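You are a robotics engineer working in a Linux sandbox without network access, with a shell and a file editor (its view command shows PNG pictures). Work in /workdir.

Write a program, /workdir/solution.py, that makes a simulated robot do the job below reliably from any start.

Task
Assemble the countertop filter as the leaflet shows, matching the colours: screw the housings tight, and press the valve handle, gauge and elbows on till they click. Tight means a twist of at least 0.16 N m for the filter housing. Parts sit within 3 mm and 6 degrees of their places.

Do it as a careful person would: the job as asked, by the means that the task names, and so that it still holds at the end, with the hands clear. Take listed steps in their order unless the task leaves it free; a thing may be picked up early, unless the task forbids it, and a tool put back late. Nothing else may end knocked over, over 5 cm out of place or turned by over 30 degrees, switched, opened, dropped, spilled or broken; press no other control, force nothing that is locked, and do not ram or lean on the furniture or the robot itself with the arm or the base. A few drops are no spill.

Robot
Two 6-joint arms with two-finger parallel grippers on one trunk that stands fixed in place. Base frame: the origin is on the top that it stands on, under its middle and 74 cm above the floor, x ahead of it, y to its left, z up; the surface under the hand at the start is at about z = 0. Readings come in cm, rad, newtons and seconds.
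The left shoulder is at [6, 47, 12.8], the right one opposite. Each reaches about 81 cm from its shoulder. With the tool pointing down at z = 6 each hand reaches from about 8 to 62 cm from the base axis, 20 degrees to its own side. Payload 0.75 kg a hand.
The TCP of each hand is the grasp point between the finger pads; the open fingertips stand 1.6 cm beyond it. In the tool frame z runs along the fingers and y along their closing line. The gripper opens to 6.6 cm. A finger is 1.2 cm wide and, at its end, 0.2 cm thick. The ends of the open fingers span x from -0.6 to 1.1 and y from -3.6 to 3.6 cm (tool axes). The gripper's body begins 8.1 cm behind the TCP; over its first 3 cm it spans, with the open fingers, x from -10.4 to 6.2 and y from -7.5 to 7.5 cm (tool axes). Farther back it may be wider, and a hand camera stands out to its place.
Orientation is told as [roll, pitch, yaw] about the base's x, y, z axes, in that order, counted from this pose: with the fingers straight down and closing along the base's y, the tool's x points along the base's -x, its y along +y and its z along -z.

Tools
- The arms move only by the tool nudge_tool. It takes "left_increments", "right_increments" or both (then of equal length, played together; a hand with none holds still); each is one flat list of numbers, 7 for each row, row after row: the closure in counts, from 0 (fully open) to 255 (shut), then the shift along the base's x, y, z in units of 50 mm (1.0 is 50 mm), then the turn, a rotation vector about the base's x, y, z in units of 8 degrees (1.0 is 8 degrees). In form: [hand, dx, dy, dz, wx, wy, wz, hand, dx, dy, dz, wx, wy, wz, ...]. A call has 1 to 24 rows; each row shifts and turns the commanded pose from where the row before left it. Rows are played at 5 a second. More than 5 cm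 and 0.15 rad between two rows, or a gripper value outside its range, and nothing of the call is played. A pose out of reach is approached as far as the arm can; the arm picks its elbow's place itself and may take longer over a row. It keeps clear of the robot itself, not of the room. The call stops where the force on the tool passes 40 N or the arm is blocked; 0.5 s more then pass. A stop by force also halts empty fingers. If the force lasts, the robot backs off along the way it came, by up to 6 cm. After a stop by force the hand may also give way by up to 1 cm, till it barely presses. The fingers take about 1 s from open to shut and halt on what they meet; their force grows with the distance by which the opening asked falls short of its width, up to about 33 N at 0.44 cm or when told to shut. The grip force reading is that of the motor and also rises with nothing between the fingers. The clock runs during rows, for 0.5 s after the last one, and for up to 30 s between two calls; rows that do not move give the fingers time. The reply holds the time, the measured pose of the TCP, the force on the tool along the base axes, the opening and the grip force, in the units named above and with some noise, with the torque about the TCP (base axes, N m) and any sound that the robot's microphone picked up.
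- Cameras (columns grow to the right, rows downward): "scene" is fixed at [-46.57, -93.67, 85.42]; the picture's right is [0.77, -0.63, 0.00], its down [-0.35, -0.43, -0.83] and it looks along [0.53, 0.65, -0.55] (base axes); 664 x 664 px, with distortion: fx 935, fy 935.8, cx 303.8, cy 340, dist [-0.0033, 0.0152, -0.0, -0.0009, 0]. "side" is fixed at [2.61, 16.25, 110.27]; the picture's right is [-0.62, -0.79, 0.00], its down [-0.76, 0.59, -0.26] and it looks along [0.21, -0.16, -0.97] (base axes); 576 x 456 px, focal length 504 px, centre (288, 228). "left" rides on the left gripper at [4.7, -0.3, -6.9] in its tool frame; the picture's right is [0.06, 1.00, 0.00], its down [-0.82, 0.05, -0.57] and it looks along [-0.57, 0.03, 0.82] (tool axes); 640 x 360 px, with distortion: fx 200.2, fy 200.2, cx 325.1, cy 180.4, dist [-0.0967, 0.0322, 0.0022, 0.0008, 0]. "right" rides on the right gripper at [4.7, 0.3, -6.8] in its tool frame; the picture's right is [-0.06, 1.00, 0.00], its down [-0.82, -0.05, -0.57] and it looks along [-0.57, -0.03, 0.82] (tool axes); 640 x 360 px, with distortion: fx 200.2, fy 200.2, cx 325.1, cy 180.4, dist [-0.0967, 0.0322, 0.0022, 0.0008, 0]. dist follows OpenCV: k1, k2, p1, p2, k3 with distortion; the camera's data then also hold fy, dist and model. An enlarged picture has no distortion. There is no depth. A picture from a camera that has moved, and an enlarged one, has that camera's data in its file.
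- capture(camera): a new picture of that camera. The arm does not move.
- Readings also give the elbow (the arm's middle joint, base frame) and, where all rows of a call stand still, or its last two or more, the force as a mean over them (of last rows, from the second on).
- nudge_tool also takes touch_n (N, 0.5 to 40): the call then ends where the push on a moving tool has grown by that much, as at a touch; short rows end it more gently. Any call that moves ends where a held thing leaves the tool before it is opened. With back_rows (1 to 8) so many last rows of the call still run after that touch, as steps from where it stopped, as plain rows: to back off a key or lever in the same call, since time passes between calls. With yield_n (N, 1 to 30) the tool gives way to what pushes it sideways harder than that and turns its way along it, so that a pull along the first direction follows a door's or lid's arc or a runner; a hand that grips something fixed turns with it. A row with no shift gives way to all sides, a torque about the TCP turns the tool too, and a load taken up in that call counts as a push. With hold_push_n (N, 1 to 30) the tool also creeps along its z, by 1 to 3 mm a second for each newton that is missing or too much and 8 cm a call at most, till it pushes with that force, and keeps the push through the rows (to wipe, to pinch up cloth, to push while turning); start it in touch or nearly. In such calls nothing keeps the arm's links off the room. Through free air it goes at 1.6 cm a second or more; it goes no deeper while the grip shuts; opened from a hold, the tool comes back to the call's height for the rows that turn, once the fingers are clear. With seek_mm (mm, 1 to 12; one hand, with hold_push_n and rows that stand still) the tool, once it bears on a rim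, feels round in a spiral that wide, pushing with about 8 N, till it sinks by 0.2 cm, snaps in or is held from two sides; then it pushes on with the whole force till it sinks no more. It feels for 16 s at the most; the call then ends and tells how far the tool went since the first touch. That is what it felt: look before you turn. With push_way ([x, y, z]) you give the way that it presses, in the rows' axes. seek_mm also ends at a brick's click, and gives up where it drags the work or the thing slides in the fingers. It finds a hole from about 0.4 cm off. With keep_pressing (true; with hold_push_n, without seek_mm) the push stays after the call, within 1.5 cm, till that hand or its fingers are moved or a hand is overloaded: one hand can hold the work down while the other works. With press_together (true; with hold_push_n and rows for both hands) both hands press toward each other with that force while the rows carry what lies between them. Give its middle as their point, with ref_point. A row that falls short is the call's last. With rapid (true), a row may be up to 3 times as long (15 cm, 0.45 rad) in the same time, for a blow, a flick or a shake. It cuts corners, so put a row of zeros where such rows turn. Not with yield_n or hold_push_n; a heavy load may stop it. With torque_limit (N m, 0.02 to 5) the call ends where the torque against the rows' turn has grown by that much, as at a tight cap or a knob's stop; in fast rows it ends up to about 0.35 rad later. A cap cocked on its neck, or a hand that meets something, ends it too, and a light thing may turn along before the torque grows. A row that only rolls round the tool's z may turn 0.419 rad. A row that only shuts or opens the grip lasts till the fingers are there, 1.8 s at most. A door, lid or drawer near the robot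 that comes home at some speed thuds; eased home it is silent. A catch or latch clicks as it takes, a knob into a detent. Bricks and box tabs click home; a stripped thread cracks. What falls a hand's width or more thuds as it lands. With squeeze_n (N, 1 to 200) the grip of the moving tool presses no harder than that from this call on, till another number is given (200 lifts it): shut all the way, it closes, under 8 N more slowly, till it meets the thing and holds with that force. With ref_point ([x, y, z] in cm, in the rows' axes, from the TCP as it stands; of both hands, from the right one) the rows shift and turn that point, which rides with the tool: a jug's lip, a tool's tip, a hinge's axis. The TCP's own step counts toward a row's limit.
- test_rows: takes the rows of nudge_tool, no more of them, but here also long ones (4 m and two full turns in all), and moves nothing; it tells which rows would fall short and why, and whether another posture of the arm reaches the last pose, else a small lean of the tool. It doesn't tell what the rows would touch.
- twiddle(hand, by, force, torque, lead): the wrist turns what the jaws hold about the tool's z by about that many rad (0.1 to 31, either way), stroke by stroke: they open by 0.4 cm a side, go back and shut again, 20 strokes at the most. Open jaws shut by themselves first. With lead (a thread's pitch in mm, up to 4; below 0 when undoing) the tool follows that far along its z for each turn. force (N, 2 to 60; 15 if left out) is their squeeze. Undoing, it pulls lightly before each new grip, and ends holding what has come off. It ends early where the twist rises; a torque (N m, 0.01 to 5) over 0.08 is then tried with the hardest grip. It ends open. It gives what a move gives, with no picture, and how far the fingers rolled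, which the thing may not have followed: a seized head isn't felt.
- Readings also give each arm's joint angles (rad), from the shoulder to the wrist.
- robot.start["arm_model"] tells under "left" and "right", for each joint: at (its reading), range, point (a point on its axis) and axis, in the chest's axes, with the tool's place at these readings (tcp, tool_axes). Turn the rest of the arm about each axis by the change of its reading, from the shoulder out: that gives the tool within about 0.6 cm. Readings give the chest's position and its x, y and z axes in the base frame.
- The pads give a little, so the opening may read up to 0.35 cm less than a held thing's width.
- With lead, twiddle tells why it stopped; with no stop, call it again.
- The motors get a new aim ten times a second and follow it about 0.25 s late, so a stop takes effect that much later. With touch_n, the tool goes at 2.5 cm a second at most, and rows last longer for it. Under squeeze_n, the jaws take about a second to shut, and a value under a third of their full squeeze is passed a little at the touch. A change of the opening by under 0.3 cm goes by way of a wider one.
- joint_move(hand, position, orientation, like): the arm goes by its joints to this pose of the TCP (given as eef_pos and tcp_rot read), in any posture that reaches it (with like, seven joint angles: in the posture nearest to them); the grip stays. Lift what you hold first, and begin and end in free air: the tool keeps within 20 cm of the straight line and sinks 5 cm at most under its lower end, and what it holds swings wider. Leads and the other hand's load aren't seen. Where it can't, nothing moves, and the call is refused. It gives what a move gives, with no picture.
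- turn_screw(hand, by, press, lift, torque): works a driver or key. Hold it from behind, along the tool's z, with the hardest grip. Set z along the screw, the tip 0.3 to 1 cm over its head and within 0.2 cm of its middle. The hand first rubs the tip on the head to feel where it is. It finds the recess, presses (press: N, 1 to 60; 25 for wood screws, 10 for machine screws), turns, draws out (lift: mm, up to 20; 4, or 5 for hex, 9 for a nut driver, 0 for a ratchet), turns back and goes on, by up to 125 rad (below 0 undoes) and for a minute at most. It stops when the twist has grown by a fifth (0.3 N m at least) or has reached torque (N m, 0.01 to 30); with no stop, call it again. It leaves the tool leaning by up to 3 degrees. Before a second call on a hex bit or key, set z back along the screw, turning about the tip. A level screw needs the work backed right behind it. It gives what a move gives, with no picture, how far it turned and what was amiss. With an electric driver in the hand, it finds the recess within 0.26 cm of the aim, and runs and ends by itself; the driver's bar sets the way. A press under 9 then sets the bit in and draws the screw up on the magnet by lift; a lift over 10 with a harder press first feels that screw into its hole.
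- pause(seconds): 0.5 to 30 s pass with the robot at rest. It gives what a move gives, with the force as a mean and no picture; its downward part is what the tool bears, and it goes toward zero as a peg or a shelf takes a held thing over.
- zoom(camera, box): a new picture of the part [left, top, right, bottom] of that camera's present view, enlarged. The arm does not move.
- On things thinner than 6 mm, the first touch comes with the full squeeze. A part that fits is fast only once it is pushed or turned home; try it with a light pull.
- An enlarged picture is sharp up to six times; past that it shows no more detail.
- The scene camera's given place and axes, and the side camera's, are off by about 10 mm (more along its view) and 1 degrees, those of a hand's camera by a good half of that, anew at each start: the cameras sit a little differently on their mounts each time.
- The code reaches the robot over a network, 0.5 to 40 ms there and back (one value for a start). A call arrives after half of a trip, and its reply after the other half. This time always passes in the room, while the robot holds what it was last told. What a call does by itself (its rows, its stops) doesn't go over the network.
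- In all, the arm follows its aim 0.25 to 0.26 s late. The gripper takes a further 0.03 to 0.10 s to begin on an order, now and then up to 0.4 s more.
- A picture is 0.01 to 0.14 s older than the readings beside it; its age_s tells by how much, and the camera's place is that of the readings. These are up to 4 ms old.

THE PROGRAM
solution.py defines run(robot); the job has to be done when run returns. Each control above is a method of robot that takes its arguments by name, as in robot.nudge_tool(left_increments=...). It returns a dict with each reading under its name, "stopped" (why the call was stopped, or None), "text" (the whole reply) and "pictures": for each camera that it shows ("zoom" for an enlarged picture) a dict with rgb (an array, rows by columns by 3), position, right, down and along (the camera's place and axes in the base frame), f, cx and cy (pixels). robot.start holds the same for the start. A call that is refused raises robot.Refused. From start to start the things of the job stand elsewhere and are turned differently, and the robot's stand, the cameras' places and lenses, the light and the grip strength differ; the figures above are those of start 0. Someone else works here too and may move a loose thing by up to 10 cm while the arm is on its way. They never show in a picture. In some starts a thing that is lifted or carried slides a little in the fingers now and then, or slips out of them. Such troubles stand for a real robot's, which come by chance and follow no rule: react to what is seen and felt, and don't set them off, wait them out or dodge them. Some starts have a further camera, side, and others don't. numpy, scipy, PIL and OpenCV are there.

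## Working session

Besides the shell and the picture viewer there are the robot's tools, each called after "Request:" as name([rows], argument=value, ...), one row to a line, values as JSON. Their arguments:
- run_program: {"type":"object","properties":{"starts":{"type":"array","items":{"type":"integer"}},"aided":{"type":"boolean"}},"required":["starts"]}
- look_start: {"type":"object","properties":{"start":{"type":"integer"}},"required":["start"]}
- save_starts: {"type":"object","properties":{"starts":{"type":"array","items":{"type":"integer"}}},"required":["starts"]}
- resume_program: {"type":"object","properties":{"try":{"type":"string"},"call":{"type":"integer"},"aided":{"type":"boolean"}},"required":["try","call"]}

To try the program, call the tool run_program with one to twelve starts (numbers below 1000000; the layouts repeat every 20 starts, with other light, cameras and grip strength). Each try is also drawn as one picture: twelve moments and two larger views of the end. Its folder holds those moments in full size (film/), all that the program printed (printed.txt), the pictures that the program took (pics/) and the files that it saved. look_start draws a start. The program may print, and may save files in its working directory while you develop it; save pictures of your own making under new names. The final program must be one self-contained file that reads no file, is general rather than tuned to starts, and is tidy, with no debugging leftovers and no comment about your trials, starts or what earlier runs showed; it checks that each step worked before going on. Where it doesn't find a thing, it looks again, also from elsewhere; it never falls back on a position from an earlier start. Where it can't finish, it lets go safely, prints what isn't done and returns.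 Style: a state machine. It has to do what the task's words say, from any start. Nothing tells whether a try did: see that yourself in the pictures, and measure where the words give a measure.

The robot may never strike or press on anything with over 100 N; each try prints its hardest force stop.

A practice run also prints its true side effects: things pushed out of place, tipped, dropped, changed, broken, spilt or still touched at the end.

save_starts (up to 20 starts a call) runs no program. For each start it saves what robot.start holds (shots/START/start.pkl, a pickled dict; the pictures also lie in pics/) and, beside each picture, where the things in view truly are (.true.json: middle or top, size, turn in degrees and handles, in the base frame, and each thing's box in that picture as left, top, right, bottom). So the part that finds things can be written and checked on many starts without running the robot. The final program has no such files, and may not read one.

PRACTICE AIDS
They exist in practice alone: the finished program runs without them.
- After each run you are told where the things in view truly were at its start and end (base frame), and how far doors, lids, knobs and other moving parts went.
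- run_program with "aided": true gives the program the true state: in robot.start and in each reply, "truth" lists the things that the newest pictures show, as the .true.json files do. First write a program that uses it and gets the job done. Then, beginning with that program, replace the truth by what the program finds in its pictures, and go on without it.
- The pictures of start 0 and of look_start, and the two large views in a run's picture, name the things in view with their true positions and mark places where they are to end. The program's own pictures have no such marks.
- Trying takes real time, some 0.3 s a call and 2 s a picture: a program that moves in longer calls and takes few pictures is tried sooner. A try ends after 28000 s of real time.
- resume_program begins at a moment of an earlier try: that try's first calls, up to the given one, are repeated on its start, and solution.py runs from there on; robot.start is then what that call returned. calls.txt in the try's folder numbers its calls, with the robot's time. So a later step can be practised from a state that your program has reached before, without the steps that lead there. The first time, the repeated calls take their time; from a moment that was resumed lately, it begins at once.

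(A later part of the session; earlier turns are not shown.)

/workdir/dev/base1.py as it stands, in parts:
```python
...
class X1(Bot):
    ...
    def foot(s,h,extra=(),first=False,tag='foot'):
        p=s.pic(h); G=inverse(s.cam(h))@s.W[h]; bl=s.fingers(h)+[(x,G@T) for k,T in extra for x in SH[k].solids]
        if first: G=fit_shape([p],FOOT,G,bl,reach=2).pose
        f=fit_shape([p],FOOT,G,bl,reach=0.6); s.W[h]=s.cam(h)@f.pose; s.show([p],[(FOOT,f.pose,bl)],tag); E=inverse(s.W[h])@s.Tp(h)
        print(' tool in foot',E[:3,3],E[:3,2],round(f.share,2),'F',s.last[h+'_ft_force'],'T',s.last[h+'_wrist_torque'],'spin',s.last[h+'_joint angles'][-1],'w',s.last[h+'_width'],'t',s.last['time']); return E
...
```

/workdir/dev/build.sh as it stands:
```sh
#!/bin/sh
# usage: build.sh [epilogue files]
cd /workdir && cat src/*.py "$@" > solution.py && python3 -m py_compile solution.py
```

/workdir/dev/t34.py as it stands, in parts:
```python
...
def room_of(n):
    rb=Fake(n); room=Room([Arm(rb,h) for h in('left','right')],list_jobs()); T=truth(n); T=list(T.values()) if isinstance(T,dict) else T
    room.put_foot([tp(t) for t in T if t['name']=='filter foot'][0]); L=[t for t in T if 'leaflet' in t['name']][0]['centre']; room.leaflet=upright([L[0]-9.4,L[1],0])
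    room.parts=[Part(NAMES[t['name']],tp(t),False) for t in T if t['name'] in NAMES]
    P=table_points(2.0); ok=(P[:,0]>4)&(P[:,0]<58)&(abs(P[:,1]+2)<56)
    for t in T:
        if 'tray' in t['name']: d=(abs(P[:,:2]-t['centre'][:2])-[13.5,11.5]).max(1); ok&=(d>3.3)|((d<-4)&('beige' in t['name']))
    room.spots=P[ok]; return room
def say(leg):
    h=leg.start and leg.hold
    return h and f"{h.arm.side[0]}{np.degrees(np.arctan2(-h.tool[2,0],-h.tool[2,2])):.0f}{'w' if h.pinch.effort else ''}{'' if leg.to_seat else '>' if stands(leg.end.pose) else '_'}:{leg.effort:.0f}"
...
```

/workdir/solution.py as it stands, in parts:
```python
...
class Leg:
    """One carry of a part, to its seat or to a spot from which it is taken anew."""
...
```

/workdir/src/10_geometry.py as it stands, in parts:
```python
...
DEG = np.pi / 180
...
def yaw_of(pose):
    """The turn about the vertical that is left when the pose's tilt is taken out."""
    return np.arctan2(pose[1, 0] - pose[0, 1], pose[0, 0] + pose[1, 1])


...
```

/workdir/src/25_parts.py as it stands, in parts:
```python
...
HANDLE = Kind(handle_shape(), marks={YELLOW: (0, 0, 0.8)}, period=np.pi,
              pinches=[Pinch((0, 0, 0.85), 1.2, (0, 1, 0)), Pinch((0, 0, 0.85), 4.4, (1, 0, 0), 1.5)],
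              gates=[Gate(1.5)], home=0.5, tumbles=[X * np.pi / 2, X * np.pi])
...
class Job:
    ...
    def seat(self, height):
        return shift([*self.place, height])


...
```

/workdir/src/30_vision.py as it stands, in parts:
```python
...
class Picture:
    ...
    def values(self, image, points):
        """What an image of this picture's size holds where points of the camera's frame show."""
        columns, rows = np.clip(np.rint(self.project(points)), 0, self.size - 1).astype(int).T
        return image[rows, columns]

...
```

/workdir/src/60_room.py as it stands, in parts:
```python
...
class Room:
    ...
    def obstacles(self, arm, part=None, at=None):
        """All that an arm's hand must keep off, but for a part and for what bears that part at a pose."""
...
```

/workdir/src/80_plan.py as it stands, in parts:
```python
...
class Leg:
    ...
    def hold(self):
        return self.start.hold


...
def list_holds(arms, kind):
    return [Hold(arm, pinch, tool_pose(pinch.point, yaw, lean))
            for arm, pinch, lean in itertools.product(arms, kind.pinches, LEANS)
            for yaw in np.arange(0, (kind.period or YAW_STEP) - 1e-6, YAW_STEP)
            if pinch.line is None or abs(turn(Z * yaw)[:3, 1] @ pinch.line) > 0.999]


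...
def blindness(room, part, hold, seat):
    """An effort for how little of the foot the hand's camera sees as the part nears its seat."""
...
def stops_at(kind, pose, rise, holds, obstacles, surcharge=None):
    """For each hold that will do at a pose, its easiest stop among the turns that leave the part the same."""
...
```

```bash
cd /workdir; cat src/90_machine*
```

```text
# ---------------------------------------------------------------------------
# The state machine
# ---------------------------------------------------------------------------

STATIONS = [(26, 15, 28, -15), (41, 10, 28, 0), (41, 45, 28, 0), (41, 76, 28, 0), (26, 62, 28, -15)]
MOST_SETBACKS, MOST_ATTEMPTS = 10, 40
SCREW_PUSH = 4


class State(Enum):
    SURVEY = auto()
    CHOOSE = auto()
    SEARCH = auto()
    PLAN = auto()
    APPROACH = auto()
    GRASP = auto()
    LIFT = auto()
    SET_DOWN = auto()
    AIM = auto()
    INSERT = auto()
    PRESS = auto()
    RELEASE = auto()
    STRADDLE = auto()
    SCREW = auto()
    REVISIT = auto()
    CHECK = auto()
    RECOVER = auto()
    REROUTE = auto()
    FINISH = auto()
    END = auto()


class Assembly:
    """Each state is the method of its name, and returns the next state. A setback leads to RECOVER."""

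    def __init__(self, robot):
        self.troubles = (Setback, robot.Refused)
        self.room = Room([Arm(robot, side) for side in ("left", "right")], list_jobs())
        self.arm, self.job, self.part = self.room.arms[0], self.room.jobs[0], self.room.parts[0]
        self.leg = self.stroke = None
        self.held = None  # the part's pose in the tool's frame
        self.foot = None  # the foot's pose as the working hand saw it last
        self.surveyed = False

    def run(self):
        state = State.SURVEY
        while state is not State.END:
            try:
                state = getattr(self, state.name.lower())()
            except self.troubles as setback:
                print(f"{self.job.name}, {state.name.lower()}: {setback}")
                self.job.setbacks += 1
                state = State.RECOVER if self.job.setbacks < MOST_SETBACKS + 3 else State.FINISH

    # Moves that the states share

    def use(self, arm):
        if arm is not self.arm:
            self.go(parking(self.arm))
        self.arm = arm

    def reachable(self, tool, pivot=PAD):
        tool = self.arm.eased(tool, pivot, 0.3)
        if tool is None:
            raise Blocked("the place is out of reach")
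        return tool

    def go(self, tool, lowest=4.0):
        self.arm.set_opening(FULL_WIDTH)
        travel(self.arm, self.reachable(tool), self.room.obstacles(self.arm), lowest=lowest)

    def steer_hand(self, tool):
        self.arm.steer(self.reachable(tool), PAD)

    def tool_for(self, pose):
        """The tool's pose that brings the held part to a pose."""
        if angle_of(self.held @ self.leg.hold.tool) > 12 * DEG:
            raise Setback("the part has turned in the fingers")
        return self.reachable(pose @ inverse(self.held), self.held[:3, 3])

    def carry(self, pose):
        load = apply(self.held, self.job.kind.shape.points[::3])
        travel(self.arm, self.tool_for(pose), self.room.obstacles(self.arm, self.part), load)

    def steer_part(self, pose, push=0.0):
        self.arm.steer(self.tool_for(pose), self.held[:3, 3], push)

    def let_go(self):
        self.arm.grip(FULL_WIDTH if self.leg is None else max(self.leg.hold.pinch.opening, self.arm.width))
        self.held = None
        lift(self.arm, self.job.kind.top(self.part.pose) + 4.5)

    def tour(self, arm, stations):
        self.use(arm)
        views = []
        for radius, heading, height, lean in stations:
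            with suppress(Blocked):
                self.go(arm.station(radius, heading * DEG, height, lean * DEG), lowest=18)
                views.append(arm.look())
        return views

    # Poses that the states share

    def on_part(self):
        """The tool's pose for the grip. The fingertips keep off the surface, and farther after each snag."""
        kind, pose, tool = self.job.kind, self.part.pose, self.part.pose @ self.leg.hold.tool
        floor = min(kind.bottom(pose) + 0.35 + 0.5 * len(self.part.snags), kind.top(pose) - 0.4)
        return shift(Z * max(floor - apply(tool, finger_shape(0).points)[:, 2].min(), 0)) @ tool

    def over_part(self, gap):
        """The tool's pose with the fingertips a gap above the part."""
        tool = self.part.pose @ self.leg.hold.tool
        return shift(Z * (self.job.kind.top(self.part.pose) + gap + 0.4 - apply(tool, PAD)[2])) @ tool

    def seat(self, height):
        """The part's pose over its seat, in the turn that the leg ends with."""
        spin = yaw_of(inverse(self.foot) @ self.leg.end.pose)
        return self.foot @ self.job.seat(height) @ turn(Z * (spin - wrap(spin, self.job.kind.period or YAW_STEP)))

    def on_housing(self, turned=0.0, rise=0.0):
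        """The tool's pose on the housing, so far along its stroke."""
        height = self.offset()[2] + rise - THREAD_LENGTH * turned / THREAD_TURN
        return self.foot @ self.job.seat(height) @ turn(Z * (self.stroke.start - turned - yaw_of(self.foot))) @ self.stroke.hold.tool

    def offset(self):
        """Where the part's underside is, counted from the plate at its seat."""
        return (inverse(self.foot @ self.job.seat(0)) @ self.part.pose)[:3, 3]

    # Looks and feels that the states share

    def surroundings(self):
        return self.room.screens(self.part) + [(solid, self.foot) for solid in FOOT.solids]

    def see_part(self, reach, turned=False, strict=False):
        """Look at the part that rests under the hand."""
        kind = self.job.kind
        fit = locate(self.arm.look(), kind, self.part.pose, self.room.screens(self.part) + self.room.frame(), reach, turned)
        if fit.share < (0.9 if strict else 0.65) * kind.clear_share:
            raise Setback("the part isn't where it was")
        self.part.pose = fit.pose

    def see_held(self, view):
        """Learn how the part lies in the hand, and tell whether that showed. Held aslant, its outline is misleading."""
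        kind = self.job.kind
        if not self.grips():
            raise Setback("the part isn't between the fingers")
        fit = track_held(view, kind, self.arm.pose @ self.held, self.surroundings())
        shows = fit.share > 0.5 * kind.clear_share and not self.leg.hold.aslant
        if shows:
            self.held = inverse(self.arm.pose) @ fit.pose
        self.part.pose = self.arm.pose @ self.held
        return shows

    def see_foot(self, view):
        things = self.room.screens(self.part) + [(solid, self.part.pose) for solid in self.job.kind.screens]
        fit = track_foot(view, self.foot, things, (0.012, 0.012, 0.03, 0.6, 0.6, 0.4))
        if fit.share < 0.45 or fit.shown < 60:
            raise Setback("the foot isn't where it was")
        self.foot = fit.pose
        self.room.put_foot(fit.pose)

    def sight(self):
        """Look at the held part and the foot, and return the part's offset."""
        view = self.arm.look()
        if not self.see_held(view):
            raise Setback("the part doesn't show in the hand")
        self.see_foot(view)
        return self.offset()

    def see_seated(self):
        """The pose of the part that the hand has let go of, counted from where it should sit."""
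        job, kind, view = self.job, self.job.kind, self.arm.look()
        self.see_foot(view)
        fit = best_of(view.fit(kind.shape, self.seat(height), self.surroundings(), reach=0.2, slack=(0.02, 0.02, 0.1, 0.1, 0.1, 0.4))
                      for height in np.linspace(kind.home, kind.gates[-1].height, 4))
        if fit.share < 0.6 * kind.clear_share:
            job.seated = job.fast or job.turned > 0
            raise Setback("the part doesn't show on its seat")
        self.part.pose = fit.pose
        return inverse(self.seat(kind.home)) @ fit.pose

    def grips(self):
        return self.arm.closure == 255 and -0.7 < self.arm.width - self.leg.hold.pinch.width < 0.45

    def clicked(self):
        self.job.fast |= self.job.kind.snaps and ("snap" in self.arm.heard or "click" in self.arm.heard)
        return self.job.fast

    def take_stock(self, views):
        room = self.room
        loose = [part for part in room.parts if part is not self.part or not self.job.seated]
        for part in room.parts:
            part.lost = True
        for kind in PLAINEST_FIRST:
            parts = [part for part in loose if part.kind is kind]
            fits = parts and find_parts(views, kind, False, table_points(0.3) + Z * 0.2, room.screens() + room.frame(), len(parts))
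            for part, fit in zip(parts, [fit for fit in fits if fit.share > 0.35]):
                part.pose, part.lost = fit.pose, fit.share < 0.58
        room.spots = find_spots(views, room.screens() + room.frame())

    # The states

    def survey(self):
        """Look the table over, from other stations after each setback, and learn the arms' errors from the foot."""
        room, views = self.room, []
        for arm in room.arms:
            if arm.adrift:
                views.append(arm.look())
                arm.reset(shift(Z * 3) @ arm.pose)
                travel(arm, parking(arm), room.obstacles(arm), lowest=18)
        for arm in room.arms:
            views += self.tour(arm, np.add(STATIONS, np.sin(self.job.setbacks * np.arange(2, 6)) * [3, 8, 2, 4]))
            arm.mount = find_mount(arm, [view for view in views if view.arm is arm])
        guess = find_foot(views)
        room.put_foot(guess)
        sightings = [(view, track_foot(view, guess, room.screens())) for view in views]
        sightings = [(view, fit) for view, fit in sightings if fit.share > 0.55 and fit.shown > 80]
        if len({view.arm for view, _ in sightings}) < len(room.arms):
            raise Setback("the foot doesn't show to both hands")
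        room.foot = self.foot = calibrate(room.arms, sightings)
        for arm in room.arms:
            cast = find_cast([(view, fit) for view, fit in sightings if view.arm is arm])
            arm.cast = arm.cast + cast
            for view in (view for view in views if view.arm is arm):
                view.picture.remove_cast(cast)
        room.leaflet = find_leaflet(views)
        self.take_stock(views)
        self.surveyed = True
        return State.CHOOSE

    def choose(self):
        """The leaflet's next step; within a step the far seats go first, while nothing stands in front of them."""
        def order(job):
            place = (self.room.foot @ job.seat(0))[:3, 3]
            return job.step, not job.attempts, -min(norm(place - arm.linkage.shoulder) for arm in self.room.arms)

        jobs = [job for job in self.room.jobs if not job.done]
        if not jobs or any(job.setbacks >= MOST_SETBACKS or job.attempts >= MOST_ATTEMPTS for job in jobs):
            return State.FINISH
        if not self.surveyed:
            return State.SURVEY
        self.job = min(jobs, key=order)
        self.job.attempts += 1
        if self.job.seated:
            return State.REVISIT
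        for self.part in self.room.parts:
            if self.part.lost and (self.part.kind is self.job.kind or not self.part.sought):
                return State.SEARCH
        return State.PLAN

    def search(self):
        """Look for the lost part on the table and on the plate, from one lookout after another, till it is plain enough."""
        room, part, kind = self.room, self.part, self.part.kind
        part.sought = True
        places = table_points(0.3) + Z * 0.2
        places[PLATE.gap(apply(inverse(room.foot), places + Z)) < 0, 2] = PLATE_TOP
        best, enough = Fit(part.pose), 0.85 * kind.clear_share
        for arm, pose in lookouts(room, part.pose[:3, 3]):
            self.use(arm)
            with suppress(Blocked):
                self.go(pose, lowest=15)
                best = max(best, spot_part(arm, kind, places, room.screens() + room.frame()), key=lambda fit: fit.share)
            if best.share > enough:
                part.pose, part.lost = best.pose, False
                return State.CHOOSE
            enough = max(enough - 0.02, 0.7 * kind.clear_share)
        raise Setback("the part doesn't show anywhere")

    def plan(self):
        parts = [part for part in self.room.parts if part.kind is self.job.kind and not part.lost]
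        leg, self.part = min(((plan_leg(self.room, self.job, part), part) for part in parts), key=lambda pair: pair[0].effort)
        if leg.effort == np.inf:
            raise Setback("no hand can bring the part to its seat")
        self.leg = replace(leg, end=leg.start) if self.job.seated else leg
        return State.APPROACH

    def approach(self):
        self.use(self.leg.hold.arm)
        self.part.pose = planned = self.leg.start.pose
        self.go(self.over_part(3.5))
        self.see_part(2.4, turned=True, strict=not self.job.setbacks)
        if angle_of(self.part.pose @ inverse(planned)) > 9 * DEG or norm((self.part.pose - planned)[:2, 3]) > 1.5:
            return State.CHOOSE
        return State.GRASP

    def grasp(self):
        arm, hold = self.arm, self.leg.hold
        arm.set_opening(hold.pinch.opening)
        for goal, play in ((partial(self.over_part, 0.7), 0.35), (self.on_part, 0.15)):
            before = self.part.pose
            for _ in range(4):
                self.steer_hand(goal())
                self.see_part(0.6)
                miss = norm((apply(goal(), PAD) - apply(arm.pose, PAD)) * [1, 1, 0.6])
                if miss < play or norm(apply(self.part.pose - before, hold.pinch.point)[:2]) > 0.9:
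                    break
        if miss > 0.3:
            self.part.snags.append(arm.pose[:3, 1])
            raise Setback("the fingers don't get round the part")
        self.held, arm.heard = inverse(arm.pose) @ self.part.pose, ""
        self.held = shift(-Y * apply(self.held, hold.pinch.point)[1]) @ self.held
        arm.grip(0)
        if not self.grips():
            self.part.snags.append(arm.pose[:3, 1])
            raise Setback("the fingers didn't close on the part")
        return State.INSERT if self.job.seated and self.job.kind.snaps else State.LIFT

    def lift(self):
        self.job.seated = False
        lift(self.arm, self.arm.pose[2, 3] + 3.5)
        self.see_held(self.arm.look())
        self.part.snags.clear()
        return State.AIM if self.leg.to_seat else State.SET_DOWN

    def set_down(self):
        """Put the part on a free spot. Where there is doubt whether it stands as meant, it is looked for afresh."""
        kind, goal = self.job.kind, self.leg.end.pose
        self.carry(shift(Z * 3) @ goal)
        self.see_held(self.arm.look())
        self.steer_part(shift(Z) @ goal)
        self.steer_part(shift(-0.25 * Z) @ goal, push=2)
        self.part.pose = kind.resting(goal, apply(self.arm.pose @ self.held, kind.hull.middle) * [1, 1, 0])
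        self.part.lost = stands(goal) and (self.job.setbacks > 0 or self.leg.hold.aslant)
        self.let_go()
        return State.CHOOSE

    def aim(self):
        """Bring the part over its seat, and down to each gate in turn till it is lined up."""
        kind = self.job.kind
        self.foot = self.room.foot
        self.carry(self.seat(kind.gates[0].height + 3))
        self.sight()
        for gate in kind.gates:
            for gap in (1.3, 0.5, 0.4, 0.35, 0.3, 0.3, 0.3):
                self.steer_part(self.seat(gate.height + gap))
                offset = self.sight()
                skew = bool(kind.period) * abs(yaw_of(inverse(self.seat(0)) @ self.part.pose))
                if norm(offset[:2]) + 0.1 * (offset[2] - gate.height - 0.5) < gate.play and skew < 2 * DEG:
                    break
            if norm(offset[:2]) > gate.play + 0.25 or skew > 4 * DEG:
                raise Setback("the part doesn't line up with its seat")
        return State.INSERT

    def insert(self):
        kind = self.job.kind
        rest = kind.home + THREAD_LENGTH * (kind is HOUSING)
        for push in (1, 3, 5):
            self.steer_part(self.seat(rest - 0.1), push)
            offset = self.sight()
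            if offset[2] < rest + 0.4 and norm(offset[:2]) < 0.35 or self.clicked():
                self.job.seated = True
                return State.PRESS if kind.snaps else State.RELEASE
        raise Setback("the part doesn't go down")

    def press(self):
        """Press harder and harder till the part clicks; without a click, try it with a light pull."""
        arm, home = self.arm, self.job.kind.home
        for push in (8, 15, 22, 29):
            if not self.clicked():
                arm.move(shift(-0.2 * Z) @ arm.pose, push)
        arm.follow([arm.joints], 0.7)
        if not self.clicked():
            self.steer_part(self.seat(home + 1))
            if self.sight()[2] > home + 0.35:
                raise Setback("the part didn't click")
        self.job.fast = True
        return State.RELEASE

    def release(self):
        self.let_go()
        return State.CHECK

    def straddle(self):
        self.stroke = plan_stroke(self.room, self.part, self.arm)
        self.use(self.stroke.hold.arm)
        self.go(self.on_housing(rise=5.5))
        for rise in (3.2, 0.5):
            self.see_seated()
            self.steer_hand(self.on_housing(rise=rise))
        return State.SCREW

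    def screw(self):
        """One stroke clockwise under a light push, and back with open fingers.

        Near the thread's end it goes in steps that shrink as the twist grows. The twist that counts as tight
        is well above the one asked for, since the reading holds the wrist's own friction too.
        """
        arm, job = self.arm, self.job
        if job.turned > THREAD_TURN * (1.3 + 0.3 * job.setbacks):
            raise Setback("the housing doesn't get tight")
        self.see_seated()
        self.steer_hand(self.on_housing())
        arm.grip(0)
        if not self.grips():
            raise Setback("the fingers didn't close on the housing")
        grip, way, turned = inverse(self.on_housing()) @ arm.pose, [arm.joints], 0.0
        while turned < self.stroke.length - 0.01:
            step = max(THREAD_TURN - 1.3 - job.turned, np.interp(job.twist, (0.12, 0.34), (0.35, 0.03)))
            step = min(step, self.stroke.length - turned)
            piece = [arm.joints_for(self.on_housing(turned + each) @ grip) for each in np.linspace(0, step, 2 + int(10 * step))[1:]]
            way, turned, job.turned = way + piece, turned + step, job.turned + step
            arm.follow(piece, 2.0, SCREW_PUSH)
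            job.twist = arm.twist
            job.fast = job.twist > np.interp(job.turned - THREAD_TURN, (0, 0.3), (0.42, 0.32))
            if job.fast:
                return State.RELEASE
        arm.grip(FULL_WIDTH)
        arm.follow(way[::-1], 2.0)
        return State.SCREW

    def revisit(self):
        """Bring the hand back over the seated part, to another height each time."""
        self.use(self.leg.hold.arm)
        self.foot = self.room.foot
        self.part.pose, self.part.lost = self.seat(self.job.kind.home), False
        self.go(self.over_part(3.5 + self.job.attempts % 3))
        return State.CHECK

    def check(self):
        """A part that isn't home at a second look either is gripped again."""
        job, kind, miss = self.job, self.job.kind, self.see_seated()
        if kind is HOUSING and not job.fast:
            return State.STRADDLE
        skew = max(tilt_of(miss), bool(kind.period) * abs(yaw_of(miss)))
        if norm(miss[:2, 3]) < 0.3 and miss[2, 3] < 0.4 and skew < 5 * DEG and (job.fast or not kind.snaps):
            job.done = True
            self.room.parts.remove(self.part)
            return State.CHOOSE
        job.doubts += 1
        if job.doubts % 2:
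            raise Setback("the part isn't home")
        return State.STRADDLE if kind is HOUSING else State.PLAN

    def recover(self):
        """Get the hand into free air, and go on from what is known of the part. Every third time, survey anew."""
        job, part = self.job, self.part
        self.surveyed &= job.setbacks % 3 > 0
        if self.held is not None:
            part.pose = self.arm.pose @ self.held
            if not self.clicked() and self.grips():
                return State.REROUTE
            job.seated = self.leg.to_seat and norm(self.offset()[:2]) < 1
        self.let_go()
        part.lost = not job.seated
        return State.CHOOSE

    def reroute(self):
        """Plan anew for the part as it now lies in the hand; if that has failed before, it is set down first."""
        arm, job = self.arm, self.job
        job.seated = False
        lift(arm, arm.pose[2, 3] - job.kind.bottom(self.part.pose) + PLATE_TOP + job.kind.gates[0].height + 3)
        self.see_held(arm.look())
        hold = Hold(arm, self.leg.hold.pinch, inverse(self.held))
        leg = replan_leg(self.room, job, self.part, hold, regrip=job.setbacks % 3 != 1 or job.setbacks >= MOST_SETBACKS)
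        if leg.effort == np.inf:
            raise Setback("the part can't be set down")
        self.leg = leg
        return State.AIM if leg.to_seat else State.SET_DOWN

    def finish(self):
        """Lower what is still held till it touches, get the hand clear, and tell what isn't done."""
        arm, undone = self.arm, [job.name for job in self.room.jobs if not job.done]
        with suppress(*self.troubles):
            if self.held is not None:
                arm.move(shift(-Z * self.job.kind.bottom(arm.pose @ self.held)) @ arm.pose, touch_n=12)
        with suppress(*self.troubles):
            if undone:
                self.let_go()
            self.go(parking(arm))
        print("Not done: " + ", ".join(undone) if undone else "The filter is assembled.")
        return State.END


def run(robot):
    Assembly(robot).run()
```

```bash
cd /workdir/dev; cat t34.py; cat e_log.py; cat e_drop.py; cat br.sh pr.sh; cat off.py | head -60
```

```text
from t22 import *
def room_of(n):
    rb=Fake(n); room=Room([Arm(rb,h) for h in('left','right')],list_jobs()); T=truth(n); T=list(T.values()) if isinstance(T,dict) else T
    room.put_foot([tp(t) for t in T if t['name']=='filter foot'][0]); L=[t for t in T if 'leaflet' in t['name']][0]['centre']; room.leaflet=upright([L[0]-9.4,L[1],0])
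    room.parts=[Part(NAMES[t['name']],tp(t),False) for t in T if t['name'] in NAMES]
    P=table_points(2.0); ok=(P[:,0]>4)&(P[:,0]<58)&(abs(P[:,1]+2)<56)
    for t in T:
        if 'tray' in t['name']: d=(abs(P[:,:2]-t['centre'][:2])-[13.5,11.5]).max(1); ok&=(d>3.3)|((d<-4)&('beige' in t['name']))
    room.spots=P[ok]; return room
def say(leg):
    h=leg.start and leg.hold
    return h and f"{h.arm.side[0]}{np.degrees(np.arctan2(-h.tool[2,0],-h.tool[2,2])):.0f}{'w' if h.pinch.effort else ''}{'' if leg.to_seat else '>' if stands(leg.end.pose) else '_'}:{leg.effort:.0f}"
if __name__=='__main__':
  for n in map(int,sys.argv[1:]):
    room=room_of(n); out=[]; t0=time.time()
    for job in sorted(room.jobs,key=lambda job:(job.step,-min(norm((room.foot@job.seat(0))[:3,3]-a.linkage.shoulder) for a in room.arms))):
        C=[p for p in room.parts if p.kind is job.kind]
        if not C: out.append('-'); job.done=True; continue
        leg,part=min(((plan_leg(room,job,p),p) for p in C),key=lambda x:x[0].effort); out.append(say(leg)); job.done=True; room.parts.remove(part)
    print(n,*out,f'{time.time()-t0:.0f}s',flush=True)


# ---- dev instrumentation ----
import time as _time, pickle as _pickle, sys as _sys
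np.set_printoptions(precision=2, suppress=True, linewidth=220)
_NAMES={'sediment cartridge':CARTRIDGES['sediment'],'carbon cartridge':CARTRIDGES['carbon'],'ceramic cartridge':CARTRIDGES['ceramic'],'filter housing':HOUSING,'valve handle':HANDLE,'pressure gauge':GAUGE,'red elbow':ELBOWS['red'],'blue elbow':ELBOWS['blue']}
_KN={v:k for k,v in _NAMES.items()}
class _Spy:
    def __init__(s,r): s.r=r; s.start=r.start; s.Refused=r.Refused; s.n=0; s.truth=[]; s.t=0; s.pics=0
    def __getattr__(s,k):
        def f(**a):
            s.n+=1; r=getattr(s.r,k)(**a); s.t=r.get('time',s.t)
            if k in('capture','zoom'): s.truth=r.get('truth',[]); s.pics+=1
            if r.get('stopped') or r.get('heard') or 'out of reach' in r.get('text',''): print('   !',s.n,r.get('stopped'),r.get('heard'),[l for l in r['text'].split('\n') if not l.startswith(('left','right','chest','time'))][:3])
            return r
        return f
def _tp(t):
    T=upright([*t['centre'][:2],t['foot_top_z'][0]+(3 if t['name']=='filter foot' else 0)],t.get('yaw',0)*DEG)
    return T@shift(Y*0.53) if 'elbow' in t['name'] else T
def _p6(T): return f'{T[:3,3]}{(rotation_vector(T)/DEG).round(1)}'
def _rel(T): return f'{T[:3,3]} tilt{(T[:2,2]/DEG).round(1)} yaw {yaw_of(T)/DEG:.1f}'
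_last={}
def _wrapf(name):
    f=globals()[name]
    def g(*a,**k):
        r=f(*a,**k); _last[name]=r; return r
    globals()[name]=g
for _n in('track_held','locate'): _wrapf(_n)
_fit=View.fit
def _vfit(s,shape,*a,**k):
    r=_fit(s,shape,*a,**k)
    if shape is FOOT: _last['foot']=r
    return r
View.fit=_vfit
_look=Arm.look
def _alook(s,*a,**k):
    v=_look(s,*a,**k); _last['view']=v; return v
Arm.look=_alook
_REC=[]
def _note(s,what):
    v=_last['view']; _REC.append(dict(n=s.arm.robot.n,what=what,side=v.arm.side,camera=v.camera,mount=v.arm.mount,width=v.width,kind=_KN[s.job.kind],part=s.part and s.part.pose,foot=s.foot,place=s.job.place,truth=s.arm.robot.truth,placed=[(_KN[k],p) for k,p in s.room.placed(s.part)],aim=v.arm.aim,cast=v.arm.cast,joints=v.joints))
def _true_rel(s):
    F=[_tp(t) for t in s.arm.robot.truth if t['name']=='filter foot']
    if F: _last['F']=F[0]
    P=[inverse(_last['F']@s.job.seat(0))@_tp(t) for t in s.arm.robot.truth if t['name']==_KN[s.job.kind] and 'F' in _last]
    if not P: return ''
    T=min(P,key=lambda T:norm(T[:2,3])); return f' TRUE {T[:3,3]} yaw {yaw_of(T)/DEG:.1f}'
def _after(name,fn):
    f=getattr(Assembly,name)
    def g(s,*a,**k):
        try: return f(s,*a,**k)
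        finally:
            try: fn(s)
            except Exception as e: print('   log error',name,repr(e))
    setattr(Assembly,name,g)
def _l_sight(s):
    f=_last['foot']; _note(s,'sight')
    print(f"   {s.arm.robot.n} sight {_rel(inverse(s.foot@s.job.seat(0))@s.part.pose)} sh {_last['track_held'].share:.2f} foot {f.share:.2f}/{f.shown:.0f} Fz {s.arm.force[2]:.0f}"+_true_rel(s))
def _l_part(s):
    _note(s,'part'); print(f"   {s.arm.robot.n} part {_rel(s.part.pose)} sh {_last['locate'].share:.2f} miss {apply(inverse(s.arm.pose)@s.part.pose@s.leg.start.hold.tool,PAD)-PAD}")
def _l_grasp(s):
    _note(s,'held'); print(f"   {s.arm.robot.n} held w {s.arm.width} dev {_p6(shift(-PAD)@s.held@s.leg.start.hold.tool@shift(PAD))} sh {_last['track_held'].share:.2f}")
def _l_plan(s):
    l=s.leg; h=l.start.hold
    print(f"   plan {h.arm.side} w {h.pinch.width} lean {np.degrees(np.arctan2(-h.tool[2,0],-h.tool[2,2])):.0f} eff {l.effort:.1f}={l.start.effort:.1f}+{l.end.effort:.1f} from {l.start.pose[:3,3].round(1)} to {'SEAT' if l.to_seat else ''}{l.end.pose[:3,3].round(1)}")
def _l_survey(s):
    r=s.room; print('   foot',_rel(r.foot),'leaflet',r.leaflet is not None and r.leaflet[:2,3],'spots',len(r.spots),*[(a.errors[:6]/DEG).round(1) for a in r.arms]); print('  ',*[f"{_KN[p.kind][:4]}{None if p.lost else p.pose[:2,3].round()}" for p in r.parts])
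_wrapf('best_of')
def _l_seated(s):
    f=_last['foot']; _note(s,'check')
    print(f"   {s.arm.robot.n} seated {_rel(inverse(s.seat(s.job.kind.home))@s.part.pose)} sh {_last['best_of'].share:.2f} foot {f.share:.2f}/{f.shown:.0f} pad {apply(inverse(s.foot@s.job.seat(0))@s.arm.pose,PAD)}"+_true_rel(s))
_TW=[]
def _l_screw(s): print(f"   twist",*_TW,f"F {s.arm.force} turned {s.job.turned:.2f} fast {s.job.fast}"); _TW.clear()
_twist=Arm.twist.fget
def _tw(a): _TW.append(f'{_twist(a):.2f}'[1:]); return _twist(a)
Arm.twist=property(_tw)
def _l_straddle(s): print(f"   stroke {s.stroke.hold.arm.side} {s.stroke.start-s.stroke.end:.1f} lean {np.degrees(np.arcsin(-s.stroke.hold.tool[2,0])):.0f}")
_identify=identify
def identify(arm,kind,guess,things):
    t=_time.time(); f=_identify(arm,kind,guess,things); print(f"   identify {apply(guess,kind.hull.middle)} -> {apply(f.pose,kind.hull.middle)} tilt {tilt_of(f.pose)/DEG:.0f} sh {f.share:.2f} {_time.time()-t:.0f}s"); return f
for _n,_f in(('sight',_l_sight),('see_seated',_l_seated),('screw',_l_screw),('press',_l_screw),('straddle',_l_straddle),('see_part',_l_part),('lift',_l_grasp),('reroute',_l_plan),('plan',_l_plan),('survey',_l_survey)): _after(_n,_f)
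_T0=_time.time()
def _state(name):
    f=getattr(Assembly,name)
    def g(s):
        if name!='choose': print(f'{name.upper()} {s.job.name} call {s.arm.robot.n} t {s.arm.robot.t:.0f} real {_time.time()-_T0:.0f}')
        if name in('choose','recover'): _keep(s,name)
        return f(s)
    setattr(Assembly,name,g)
for _s in State:
    if _s is not State.END: _state(_s.name.lower())
class _P(_pickle.Pickler):
    def persistent_id(s,o):
        if isinstance(o,_Spy): return 'robot'
        if isinstance(o,Kind): return _KN[o]
        if isinstance(o,Picture): return 'pic'
        if isinstance(o,type) and globals().get(o.__name__) is o: return 'class '+o.__name__
def _keep(s,name):
    with open(f'state{s.arm.robot.n}_{name}.pkl','wb') as f: _P(f).dump(s.__dict__)
def _restore(robot,file):
    class U(_pickle.Unpickler):
        def persistent_load(s,k): return robot if k=='robot' else _NAMES[k] if k in _NAMES else None if k=='pic' else globals()[k[6:]]
    s=object.__new__(Assembly); s.__dict__.update(U(open(file,'rb')).load())
    import re,os
    robot.n=int(re.search(r'state(\d+)_',file).group(1)); st=_pickle.load(open(os.path.dirname(file)+'/start.pkl','rb')); _pickle.dump(st,open('start.pkl','wb'))
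    for a in s.room.arms: a.lens=Picture(st['pictures'][a.side])
    first=[State[file.split('_')[-1][:-4].upper()]]; sv=s.survey
    s.survey=lambda: first.pop() if first else sv()
    return s
RESUME=None
def run(robot):
    spy=_Spy(robot); out=_sys.stdout; _sys.stdout=open('log.txt','w',buffering=1)
    try:
        if RESUME: _restore(spy,RESUME).run()
        else: _pickle.dump(robot.start,open('start.pkl','wb')); Assembly(spy).run()
    finally: _pickle.dump(_REC,open('rec.pkl','wb')); _sys.stdout=out; print(*[l[:110] for l in open('log.txt').read().split('\n') if l[:1].islower() and not l.startswith(('check','halted')) or l.startswith(('Not','The'))][-3:],sep='\n')
ORDER,DROPS=('valve','gauge','elbow'),2
_lj=list_jobs
def list_jobs():
    J=_lj()
    for j in J:
        if not any(k in j.name for k in ORDER): j.step+=10
    return J
_ch=Assembly.choose
def _choose(s):
    r=_ch(s)
    return State.FINISH if s.job.step>10 and s.surveyed else r
Assembly.choose=_choose
_lf=Assembly.lift; _dn={}
def _lift(s):
    a=s.arm
    if _dn.get(s.job,0)<DROPS and stands(s.part.pose):
        _dn[s.job]=_dn.get(s.job,0)+1; rng=np.random.default_rng(a.robot.n)
        lift(a,a.pose[2,3]+rng.uniform(3.5,5)); ob=s.room.obstacles(a,s.part)
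        for _ in range(50):
            T=turn_about(apply(a.pose,PAD),a.pose[:3,:3]@[rng.uniform(-.5,.5),rng.choice([-1,1])*rng.uniform(.5,.9),0])@a.pose
            if a.reaches(T) and ob.clearance(apply(T,HAND.points))>1: a.move(T); break
        print('   DROP'); a.grip(6.6)
        raise Setback('dropped')
    return _lf(s)
Assembly.lift=_lift
#!/bin/sh
# brief log
grep -v -e "^   foot" -e "^   sedi" -e DROP -e '^[A-Z][A-Z]' /workdir/runs/$1/log.txt | sed 's/  */ /g; s/\[ /[/g; s/ \]/]/g' | awk '{k=$2; if (k==p && (k=="part"||k=="sight"||k=="seated")) {h=$0} else { if (h!="") print h; h=""; print }; p=k}' | awk '$1=="identify"{ if ($(NF-1)<0.45) next } {print}' | cut -c1-${2:-130}
#!/bin/sh
grep -v -e '^PLAN' -e '^GRASP' -e '^RELEASE' -e '^APPROACH' -e ^CHECK /workdir/runs/$1/log.txt | sed 's/  */ /g; s/\[ /[/g; s/ \]/]/g' | cut -c1-${2:-170}
from lib import *
from tab import truth
NAMES={'sediment cartridge':CARTRIDGES['sediment'],'carbon cartridge':CARTRIDGES['carbon'],'ceramic cartridge':CARTRIDGES['ceramic'],'filter housing':HOUSING,'valve handle':HANDLE,'pressure gauge':GAUGE,'red elbow':ELBOWS['red'],'blue elbow':ELBOWS['blue']}
class Fake:
    def __init__(s,n): s.start=pickle.load(open(f'/workdir/shots/{n%20}/start.pkl','rb'))
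def setup(run,count=6):
    n=int(run.split('start')[1]); rb=Fake(n)
    if os.path.exists(f'/workdir/runs/{run}/start.pkl'): rb.start=pickle.load(open(f'/workdir/runs/{run}/start.pkl','rb'))
    arms=[Arm(rb,h) for h in('left','right')]; views=[]
    for a in arms:
        V=[]
        for f in sorted(glob.glob(f'/workdir/runs/{run}/pics/*_{a.side}.png'))[:count]:
            p=load(f); V.append(View(a,p,a.linkage.joints(p.pose@a.given_mount),6.6))
        a.mount=find_mount(a,V); views+=V
    return n,arms,views
def show(view,items,things=()):
    c=inverse(view.camera); return draw(view.picture,[(s,c@T,view.blockers(things)) for s,T in items])
def prep(run):
    f=f'/tmp/prep_{run}.pkl'; n,arms,views=setup(run); room=Room(arms,list_jobs())
    if os.path.exists(f): room.foot,room.leaflet,arms[0].errors,arms[1].errors,arms[0].cast,arms[1].cast=pickle.load(open(f,'rb'))
    else:
        F=find_foot(views); S=[(v,track_foot(v,F)) for v in views]; S=[s for s in S if s[1].share>0.55 and s[1].shown>80]
        room.foot=calibrate(arms,S); room.leaflet=find_leaflet(views)
        for a in arms: a.cast=find_cast([s for s in S if s[0].arm is a])
        pickle.dump((room.foot,room.leaflet,arms[0].errors,arms[1].errors,arms[0].cast,arms[1].cast),open(f,'wb'))
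    for v in views: v.picture.remove_cast(v.arm.cast)
    return n,room,views,room.fixtures()+[(FOOT.borders[0],room.foot)]+[(s,room.foot) for s in FOOT.solids]
def crop(v,shape,pose,things,size=200,r=None,pts=None):
    c=inverse(v.camera); uv=v.picture.project(apply(c@pose,shape.points if pts is None else pts)); m=(uv.min(0)+uv.max(0))/2; h=max(np.ptp(uv,axis=0).max()/2+5,12)
    im=draw(v.picture,[(shape,c@pose,v.blockers(things))],sc=3); return cv2.resize(cv2.getRectSubPix(im,(int(6*h),int(6*h)),tuple(map(float,3*m))),(size,size),interpolation=cv2.INTER_AREA)
```

```bash
cd /workdir/dev; grep -h -A1 "^PLAN valve" ../runs/0[12]*/log.txt | grep plan | cut -c1-120 | tail -30; cat > t36.py <<'E'
from t34 import *
for n in map(int,sys.argv[1:]):
    room=room_of(n)
    for job in room.jobs:
        if job.step<4: job.done=True
    room.parts=[p for p in room.parts if p.kind.snaps]
    job=[j for j in room.jobs if j.kind is HANDLE][0]; part=[p for p in room.parts if p.kind is HANDLE][0]
    kind=job.kind; seat=room.foot@job.seat(kind.home); holds=list_holds(room.arms,kind)
    seats = stops_at(kind, seat, kind.gates[0].height - kind.home + 1.5, [hold for hold in holds if not hold.aslant],{arm: room.obstacles(arm, part, seat) for arm in room.arms}, partial(blindness, room, part))
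    print(n,'foot',room.foot[:2,3].round(),round(yaw_of(room.foot)/DEG),*[say(Leg(s.effort,s,s,True))+f'b{blindness(room,part,s.hold,s.pose):.1f}' for s in list(seats.values())[:3]],'| narrow',*[say(Leg(s.effort,s,s,True))+f'b{blindness(room,part,s.hold,s.pose):.1f}' for s in seats.values() if not s.hold.pinch.effort][:3])
E
python3 t36.py $(seq 0 19)
```

```text
   plan right w 4.4 lean 5 eff 1.5=0.4+1.1 from [ 17.5 -17.6   0.1] to SEAT[29.  -4.7  3.5]
   plan right w 1.2 lean 0 eff 5.2=0.1+0.1 from [ 42.4 -42.5   0.3] to [  8. -10.   0.]
   plan left w 4.4 lean 5 eff 1.6=0.5+1.1 from [ 8.  -9.9  0. ] to SEAT[36.1  4.2  3.5]
   plan right w 1.2 lean 0 eff 5.2=0.1+0.1 from [ 22.8 -21.8   0.2] to [  8. -10.   0.]
   plan left w 4.4 lean 0 eff 2.8=0.9+1.9 from [ 7.7 -9.8 -0.3] to SEAT[35.   4.7  3.5]
   plan right w 4.4 lean -17 eff 2.7=1.0+1.6 from [ 22.5 -43.    0.2] to SEAT[ 42.7 -12.6   3.5]
   plan right w 4.4 lean -17 eff 2.6=1.0+1.6 from [ 22.5 -42.3   0.3] to SEAT[ 42.7 -12.6   3.5]
   plan right w 4.4 lean -17 eff 2.6=0.9+1.6 from [ 22.  -41.    0.3] to SEAT[ 42.7 -12.6   3.5]
   plan right w 1.2 lean -17 eff 1.9=0.8+1.1 from [ 13.8 -33.9   0.2] to SEAT[32.4 -2.   3.5]
   plan right w 1.2 lean -24 eff 4.4=2.5+1.9 from [ 11.8 -34.5   0.1] to SEAT[32.4 -2.   3.5]
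   plan right w 1.2 lean 0 eff 0.8=0.4+0.3 from [ 10.  -11.9  -0.2] to SEAT[32.4 -2.   3.5]
   plan right w 1.2 lean 10 eff 2.2=1.6+0.6 from [ 29.2 -42.7   0.2] to SEAT[30.2 -7.9  3.5]
   plan right w 4.4 lean -10 eff 5.7=3.7+2.0 from [ 32.1 -40.9   0.3] to SEAT[30.2 -7.9  3.5]
   plan right w 1.2 lean 0 eff 3.4=3.1+0.3 from [ 32.5 -40.3   0.4] to SEAT[30.2 -7.9  3.5]
   plan right w 4.4 lean -10 eff 5.1=3.1+2.0 from [ 32.3 -40.5   0.2] to SEAT[30.2 -7.9  3.5]
   plan right w 1.2 lean 0 eff 0.8=0.4+0.3 from [ 20.4 -16.4   0.1] to SEAT[30.5 -7.5  3.5]
   plan right w 1.2 lean 0 eff 0.3=0.0+0.3 from [ 28.4 -56.6   0.2] to SEAT[27.  -5.6  3.5]
   plan right w 4.4 lean -45 eff 12.9=6.2+6.7 from [ 29.7 -61.9   0.6] to SEAT[27.  -5.6  3.5]
   plan right w 4.4 lean -45 eff 22.4=15.7+6.7 from [ 29.7 -62.    0.7] to SEAT[27.  -5.6  3.5]
   plan right w 1.2 lean 0 eff 0.3=0.0+0.3 from [ 16.9 -18.1   0.2] to SEAT[27.  -5.5  3.5]
   plan right w 1.2 lean 0 eff 0.4=0.1+0.3 from [ 16.9 -12.6   0.2] to SEAT[26.8 -5.4  3.5]
   plan right w 1.2 lean 0 eff 0.4=0.1+0.3 from [ 46.9 -36.5   0.2] to SEAT[33.5 -2.2  3.5]
   plan right w 1.2 lean 0 eff 0.9=0.5+0.3 from [ 47.9 -38.5   0.4] to SEAT[33.5 -2.2  3.5]
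   plan right w 4.4 lean -38 eff 15.6=9.7+5.8 from [ 48.4 -41.7   1. ] to SEAT[33.5 -2.2  3.5]
   plan right w 1.2 lean 0 eff 0.4=0.1+0.4 from [ 50.2 -41.6   0.2] to SEAT[33.6 -2.2  3.5]
   plan right w 4.4 lean -38 eff 23.0=17.2+5.8 from [ 50.9 -41.8   0.9] to SEAT[33.6 -2.2  3.5]
   plan right w 1.2 lean 0 eff 0.4=0.1+0.4 from [ 50.6 -41.5   0.2] to SEAT[33.3 -2.2  3.5]
   plan right w 4.4 lean -38 eff 31.0=25.2+5.8 from [ 51.5 -41.7   0.9] to SEAT[33.3 -2.2  3.5]
   plan right w 4.4 lean -38 eff 38.8=32.9+5.8 from [ 54.1 -41.6   0.9] to SEAT[33.3 -2.2  3.5]
   plan right w 1.2 lean -5 eff 0.7=0.3+0.4 from [ 57.  -41.8   0.2] to SEAT[33.6 -2.1  3.5]
0 foot [30. -3.] 177 l10w:2b0.5 l5w:2b0.5 l17w:3b0.5 | narrow
1 foot [32. -9.] -92 r10w:2b0.5 r5w:2b0.5 l10w:2b0.5 | narrow
2 foot [32. -1.] -180 l10w:2b0.5 l5w:2b0.5 l17w:3b0.5 | narrow
3 foot [37. -5.] -79 r10w:2b0.5 r5w:2b0.5 l10w:2b0.5 | narrow
4 foot [ 35. -12.] -86 r10w:2b0.5 r5w:2b0.5 r17w:3b0.5 | narrow
5 foot [28. -2.] -167 l5w:2b0.5 l10w:2b0.5 l17w:3b0.6 | narrow
6 foot [ 31. -10.] -92 r10w:2b0.5 r5w:2b0.5 l10w:2b0.5 | narrow
7 foot [29.  1.] 172 l5w:2b0.5 l10w:2b0.5 l17w:3b0.5 | narrow
8 foot [40. -6.] 80 r10w:2b0.5 r5w:2b0.5 r17w:3b0.5 | narrow
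9 foot [32. -8.] -145 l10w:2b0.5 l5w:2b0.5 r10w:2b0.5 | narrow
10 foot [36. -6.] -95 l5w:2b0.5 l10w:2b0.5 r10w:2b0.5 | narrow
11 foot [34. -6.] -90 r5w:2b0.5 r10w:2b0.5 l10w:2b0.5 | narrow
12 foot [38. -8.] -87 r10w:2b0.5 r5w:2b0.5 r17w:3b0.5 | narrow
13 foot [34. -6.] -90 r10w:2b0.5 r5w:2b0.5 l5w:2b0.5 | narrow
14 foot [39. -8.] 94 r10w:2b0.5 r5w:2b0.5 r17w:3b0.5 | narrow
15 foot [21. -6.] 119 r5w:2b0.5 r10w:2b0.5 r-17w:3b0.3 | narrow
16 foot [34. -7.] 2 r10w:2b0.5 r5w:2b0.5 r17w:3b0.5 | narrow
17 foot [34. -6.] -90 r10w:2b0.5 r5w:2b0.5 l5w:2b0.5 | narrow
18 foot [34. -6.] -90 r10w:2b0.5 l10w:2b0.5 l5w:2b0.5 | narrow
19 foot [21. -6.] 91 r10w:2b0.5 r5w:2b0.5 r-17w:3b0.3 | narrow
```

```bash
cd /workdir/dev; sed -i 's/{s.stroke.start-s.stroke.end:.1f}/{s.stroke.length:.1f}/' e_log.py; ./build.sh dev/e_log.py
```

```text
(no output)
```

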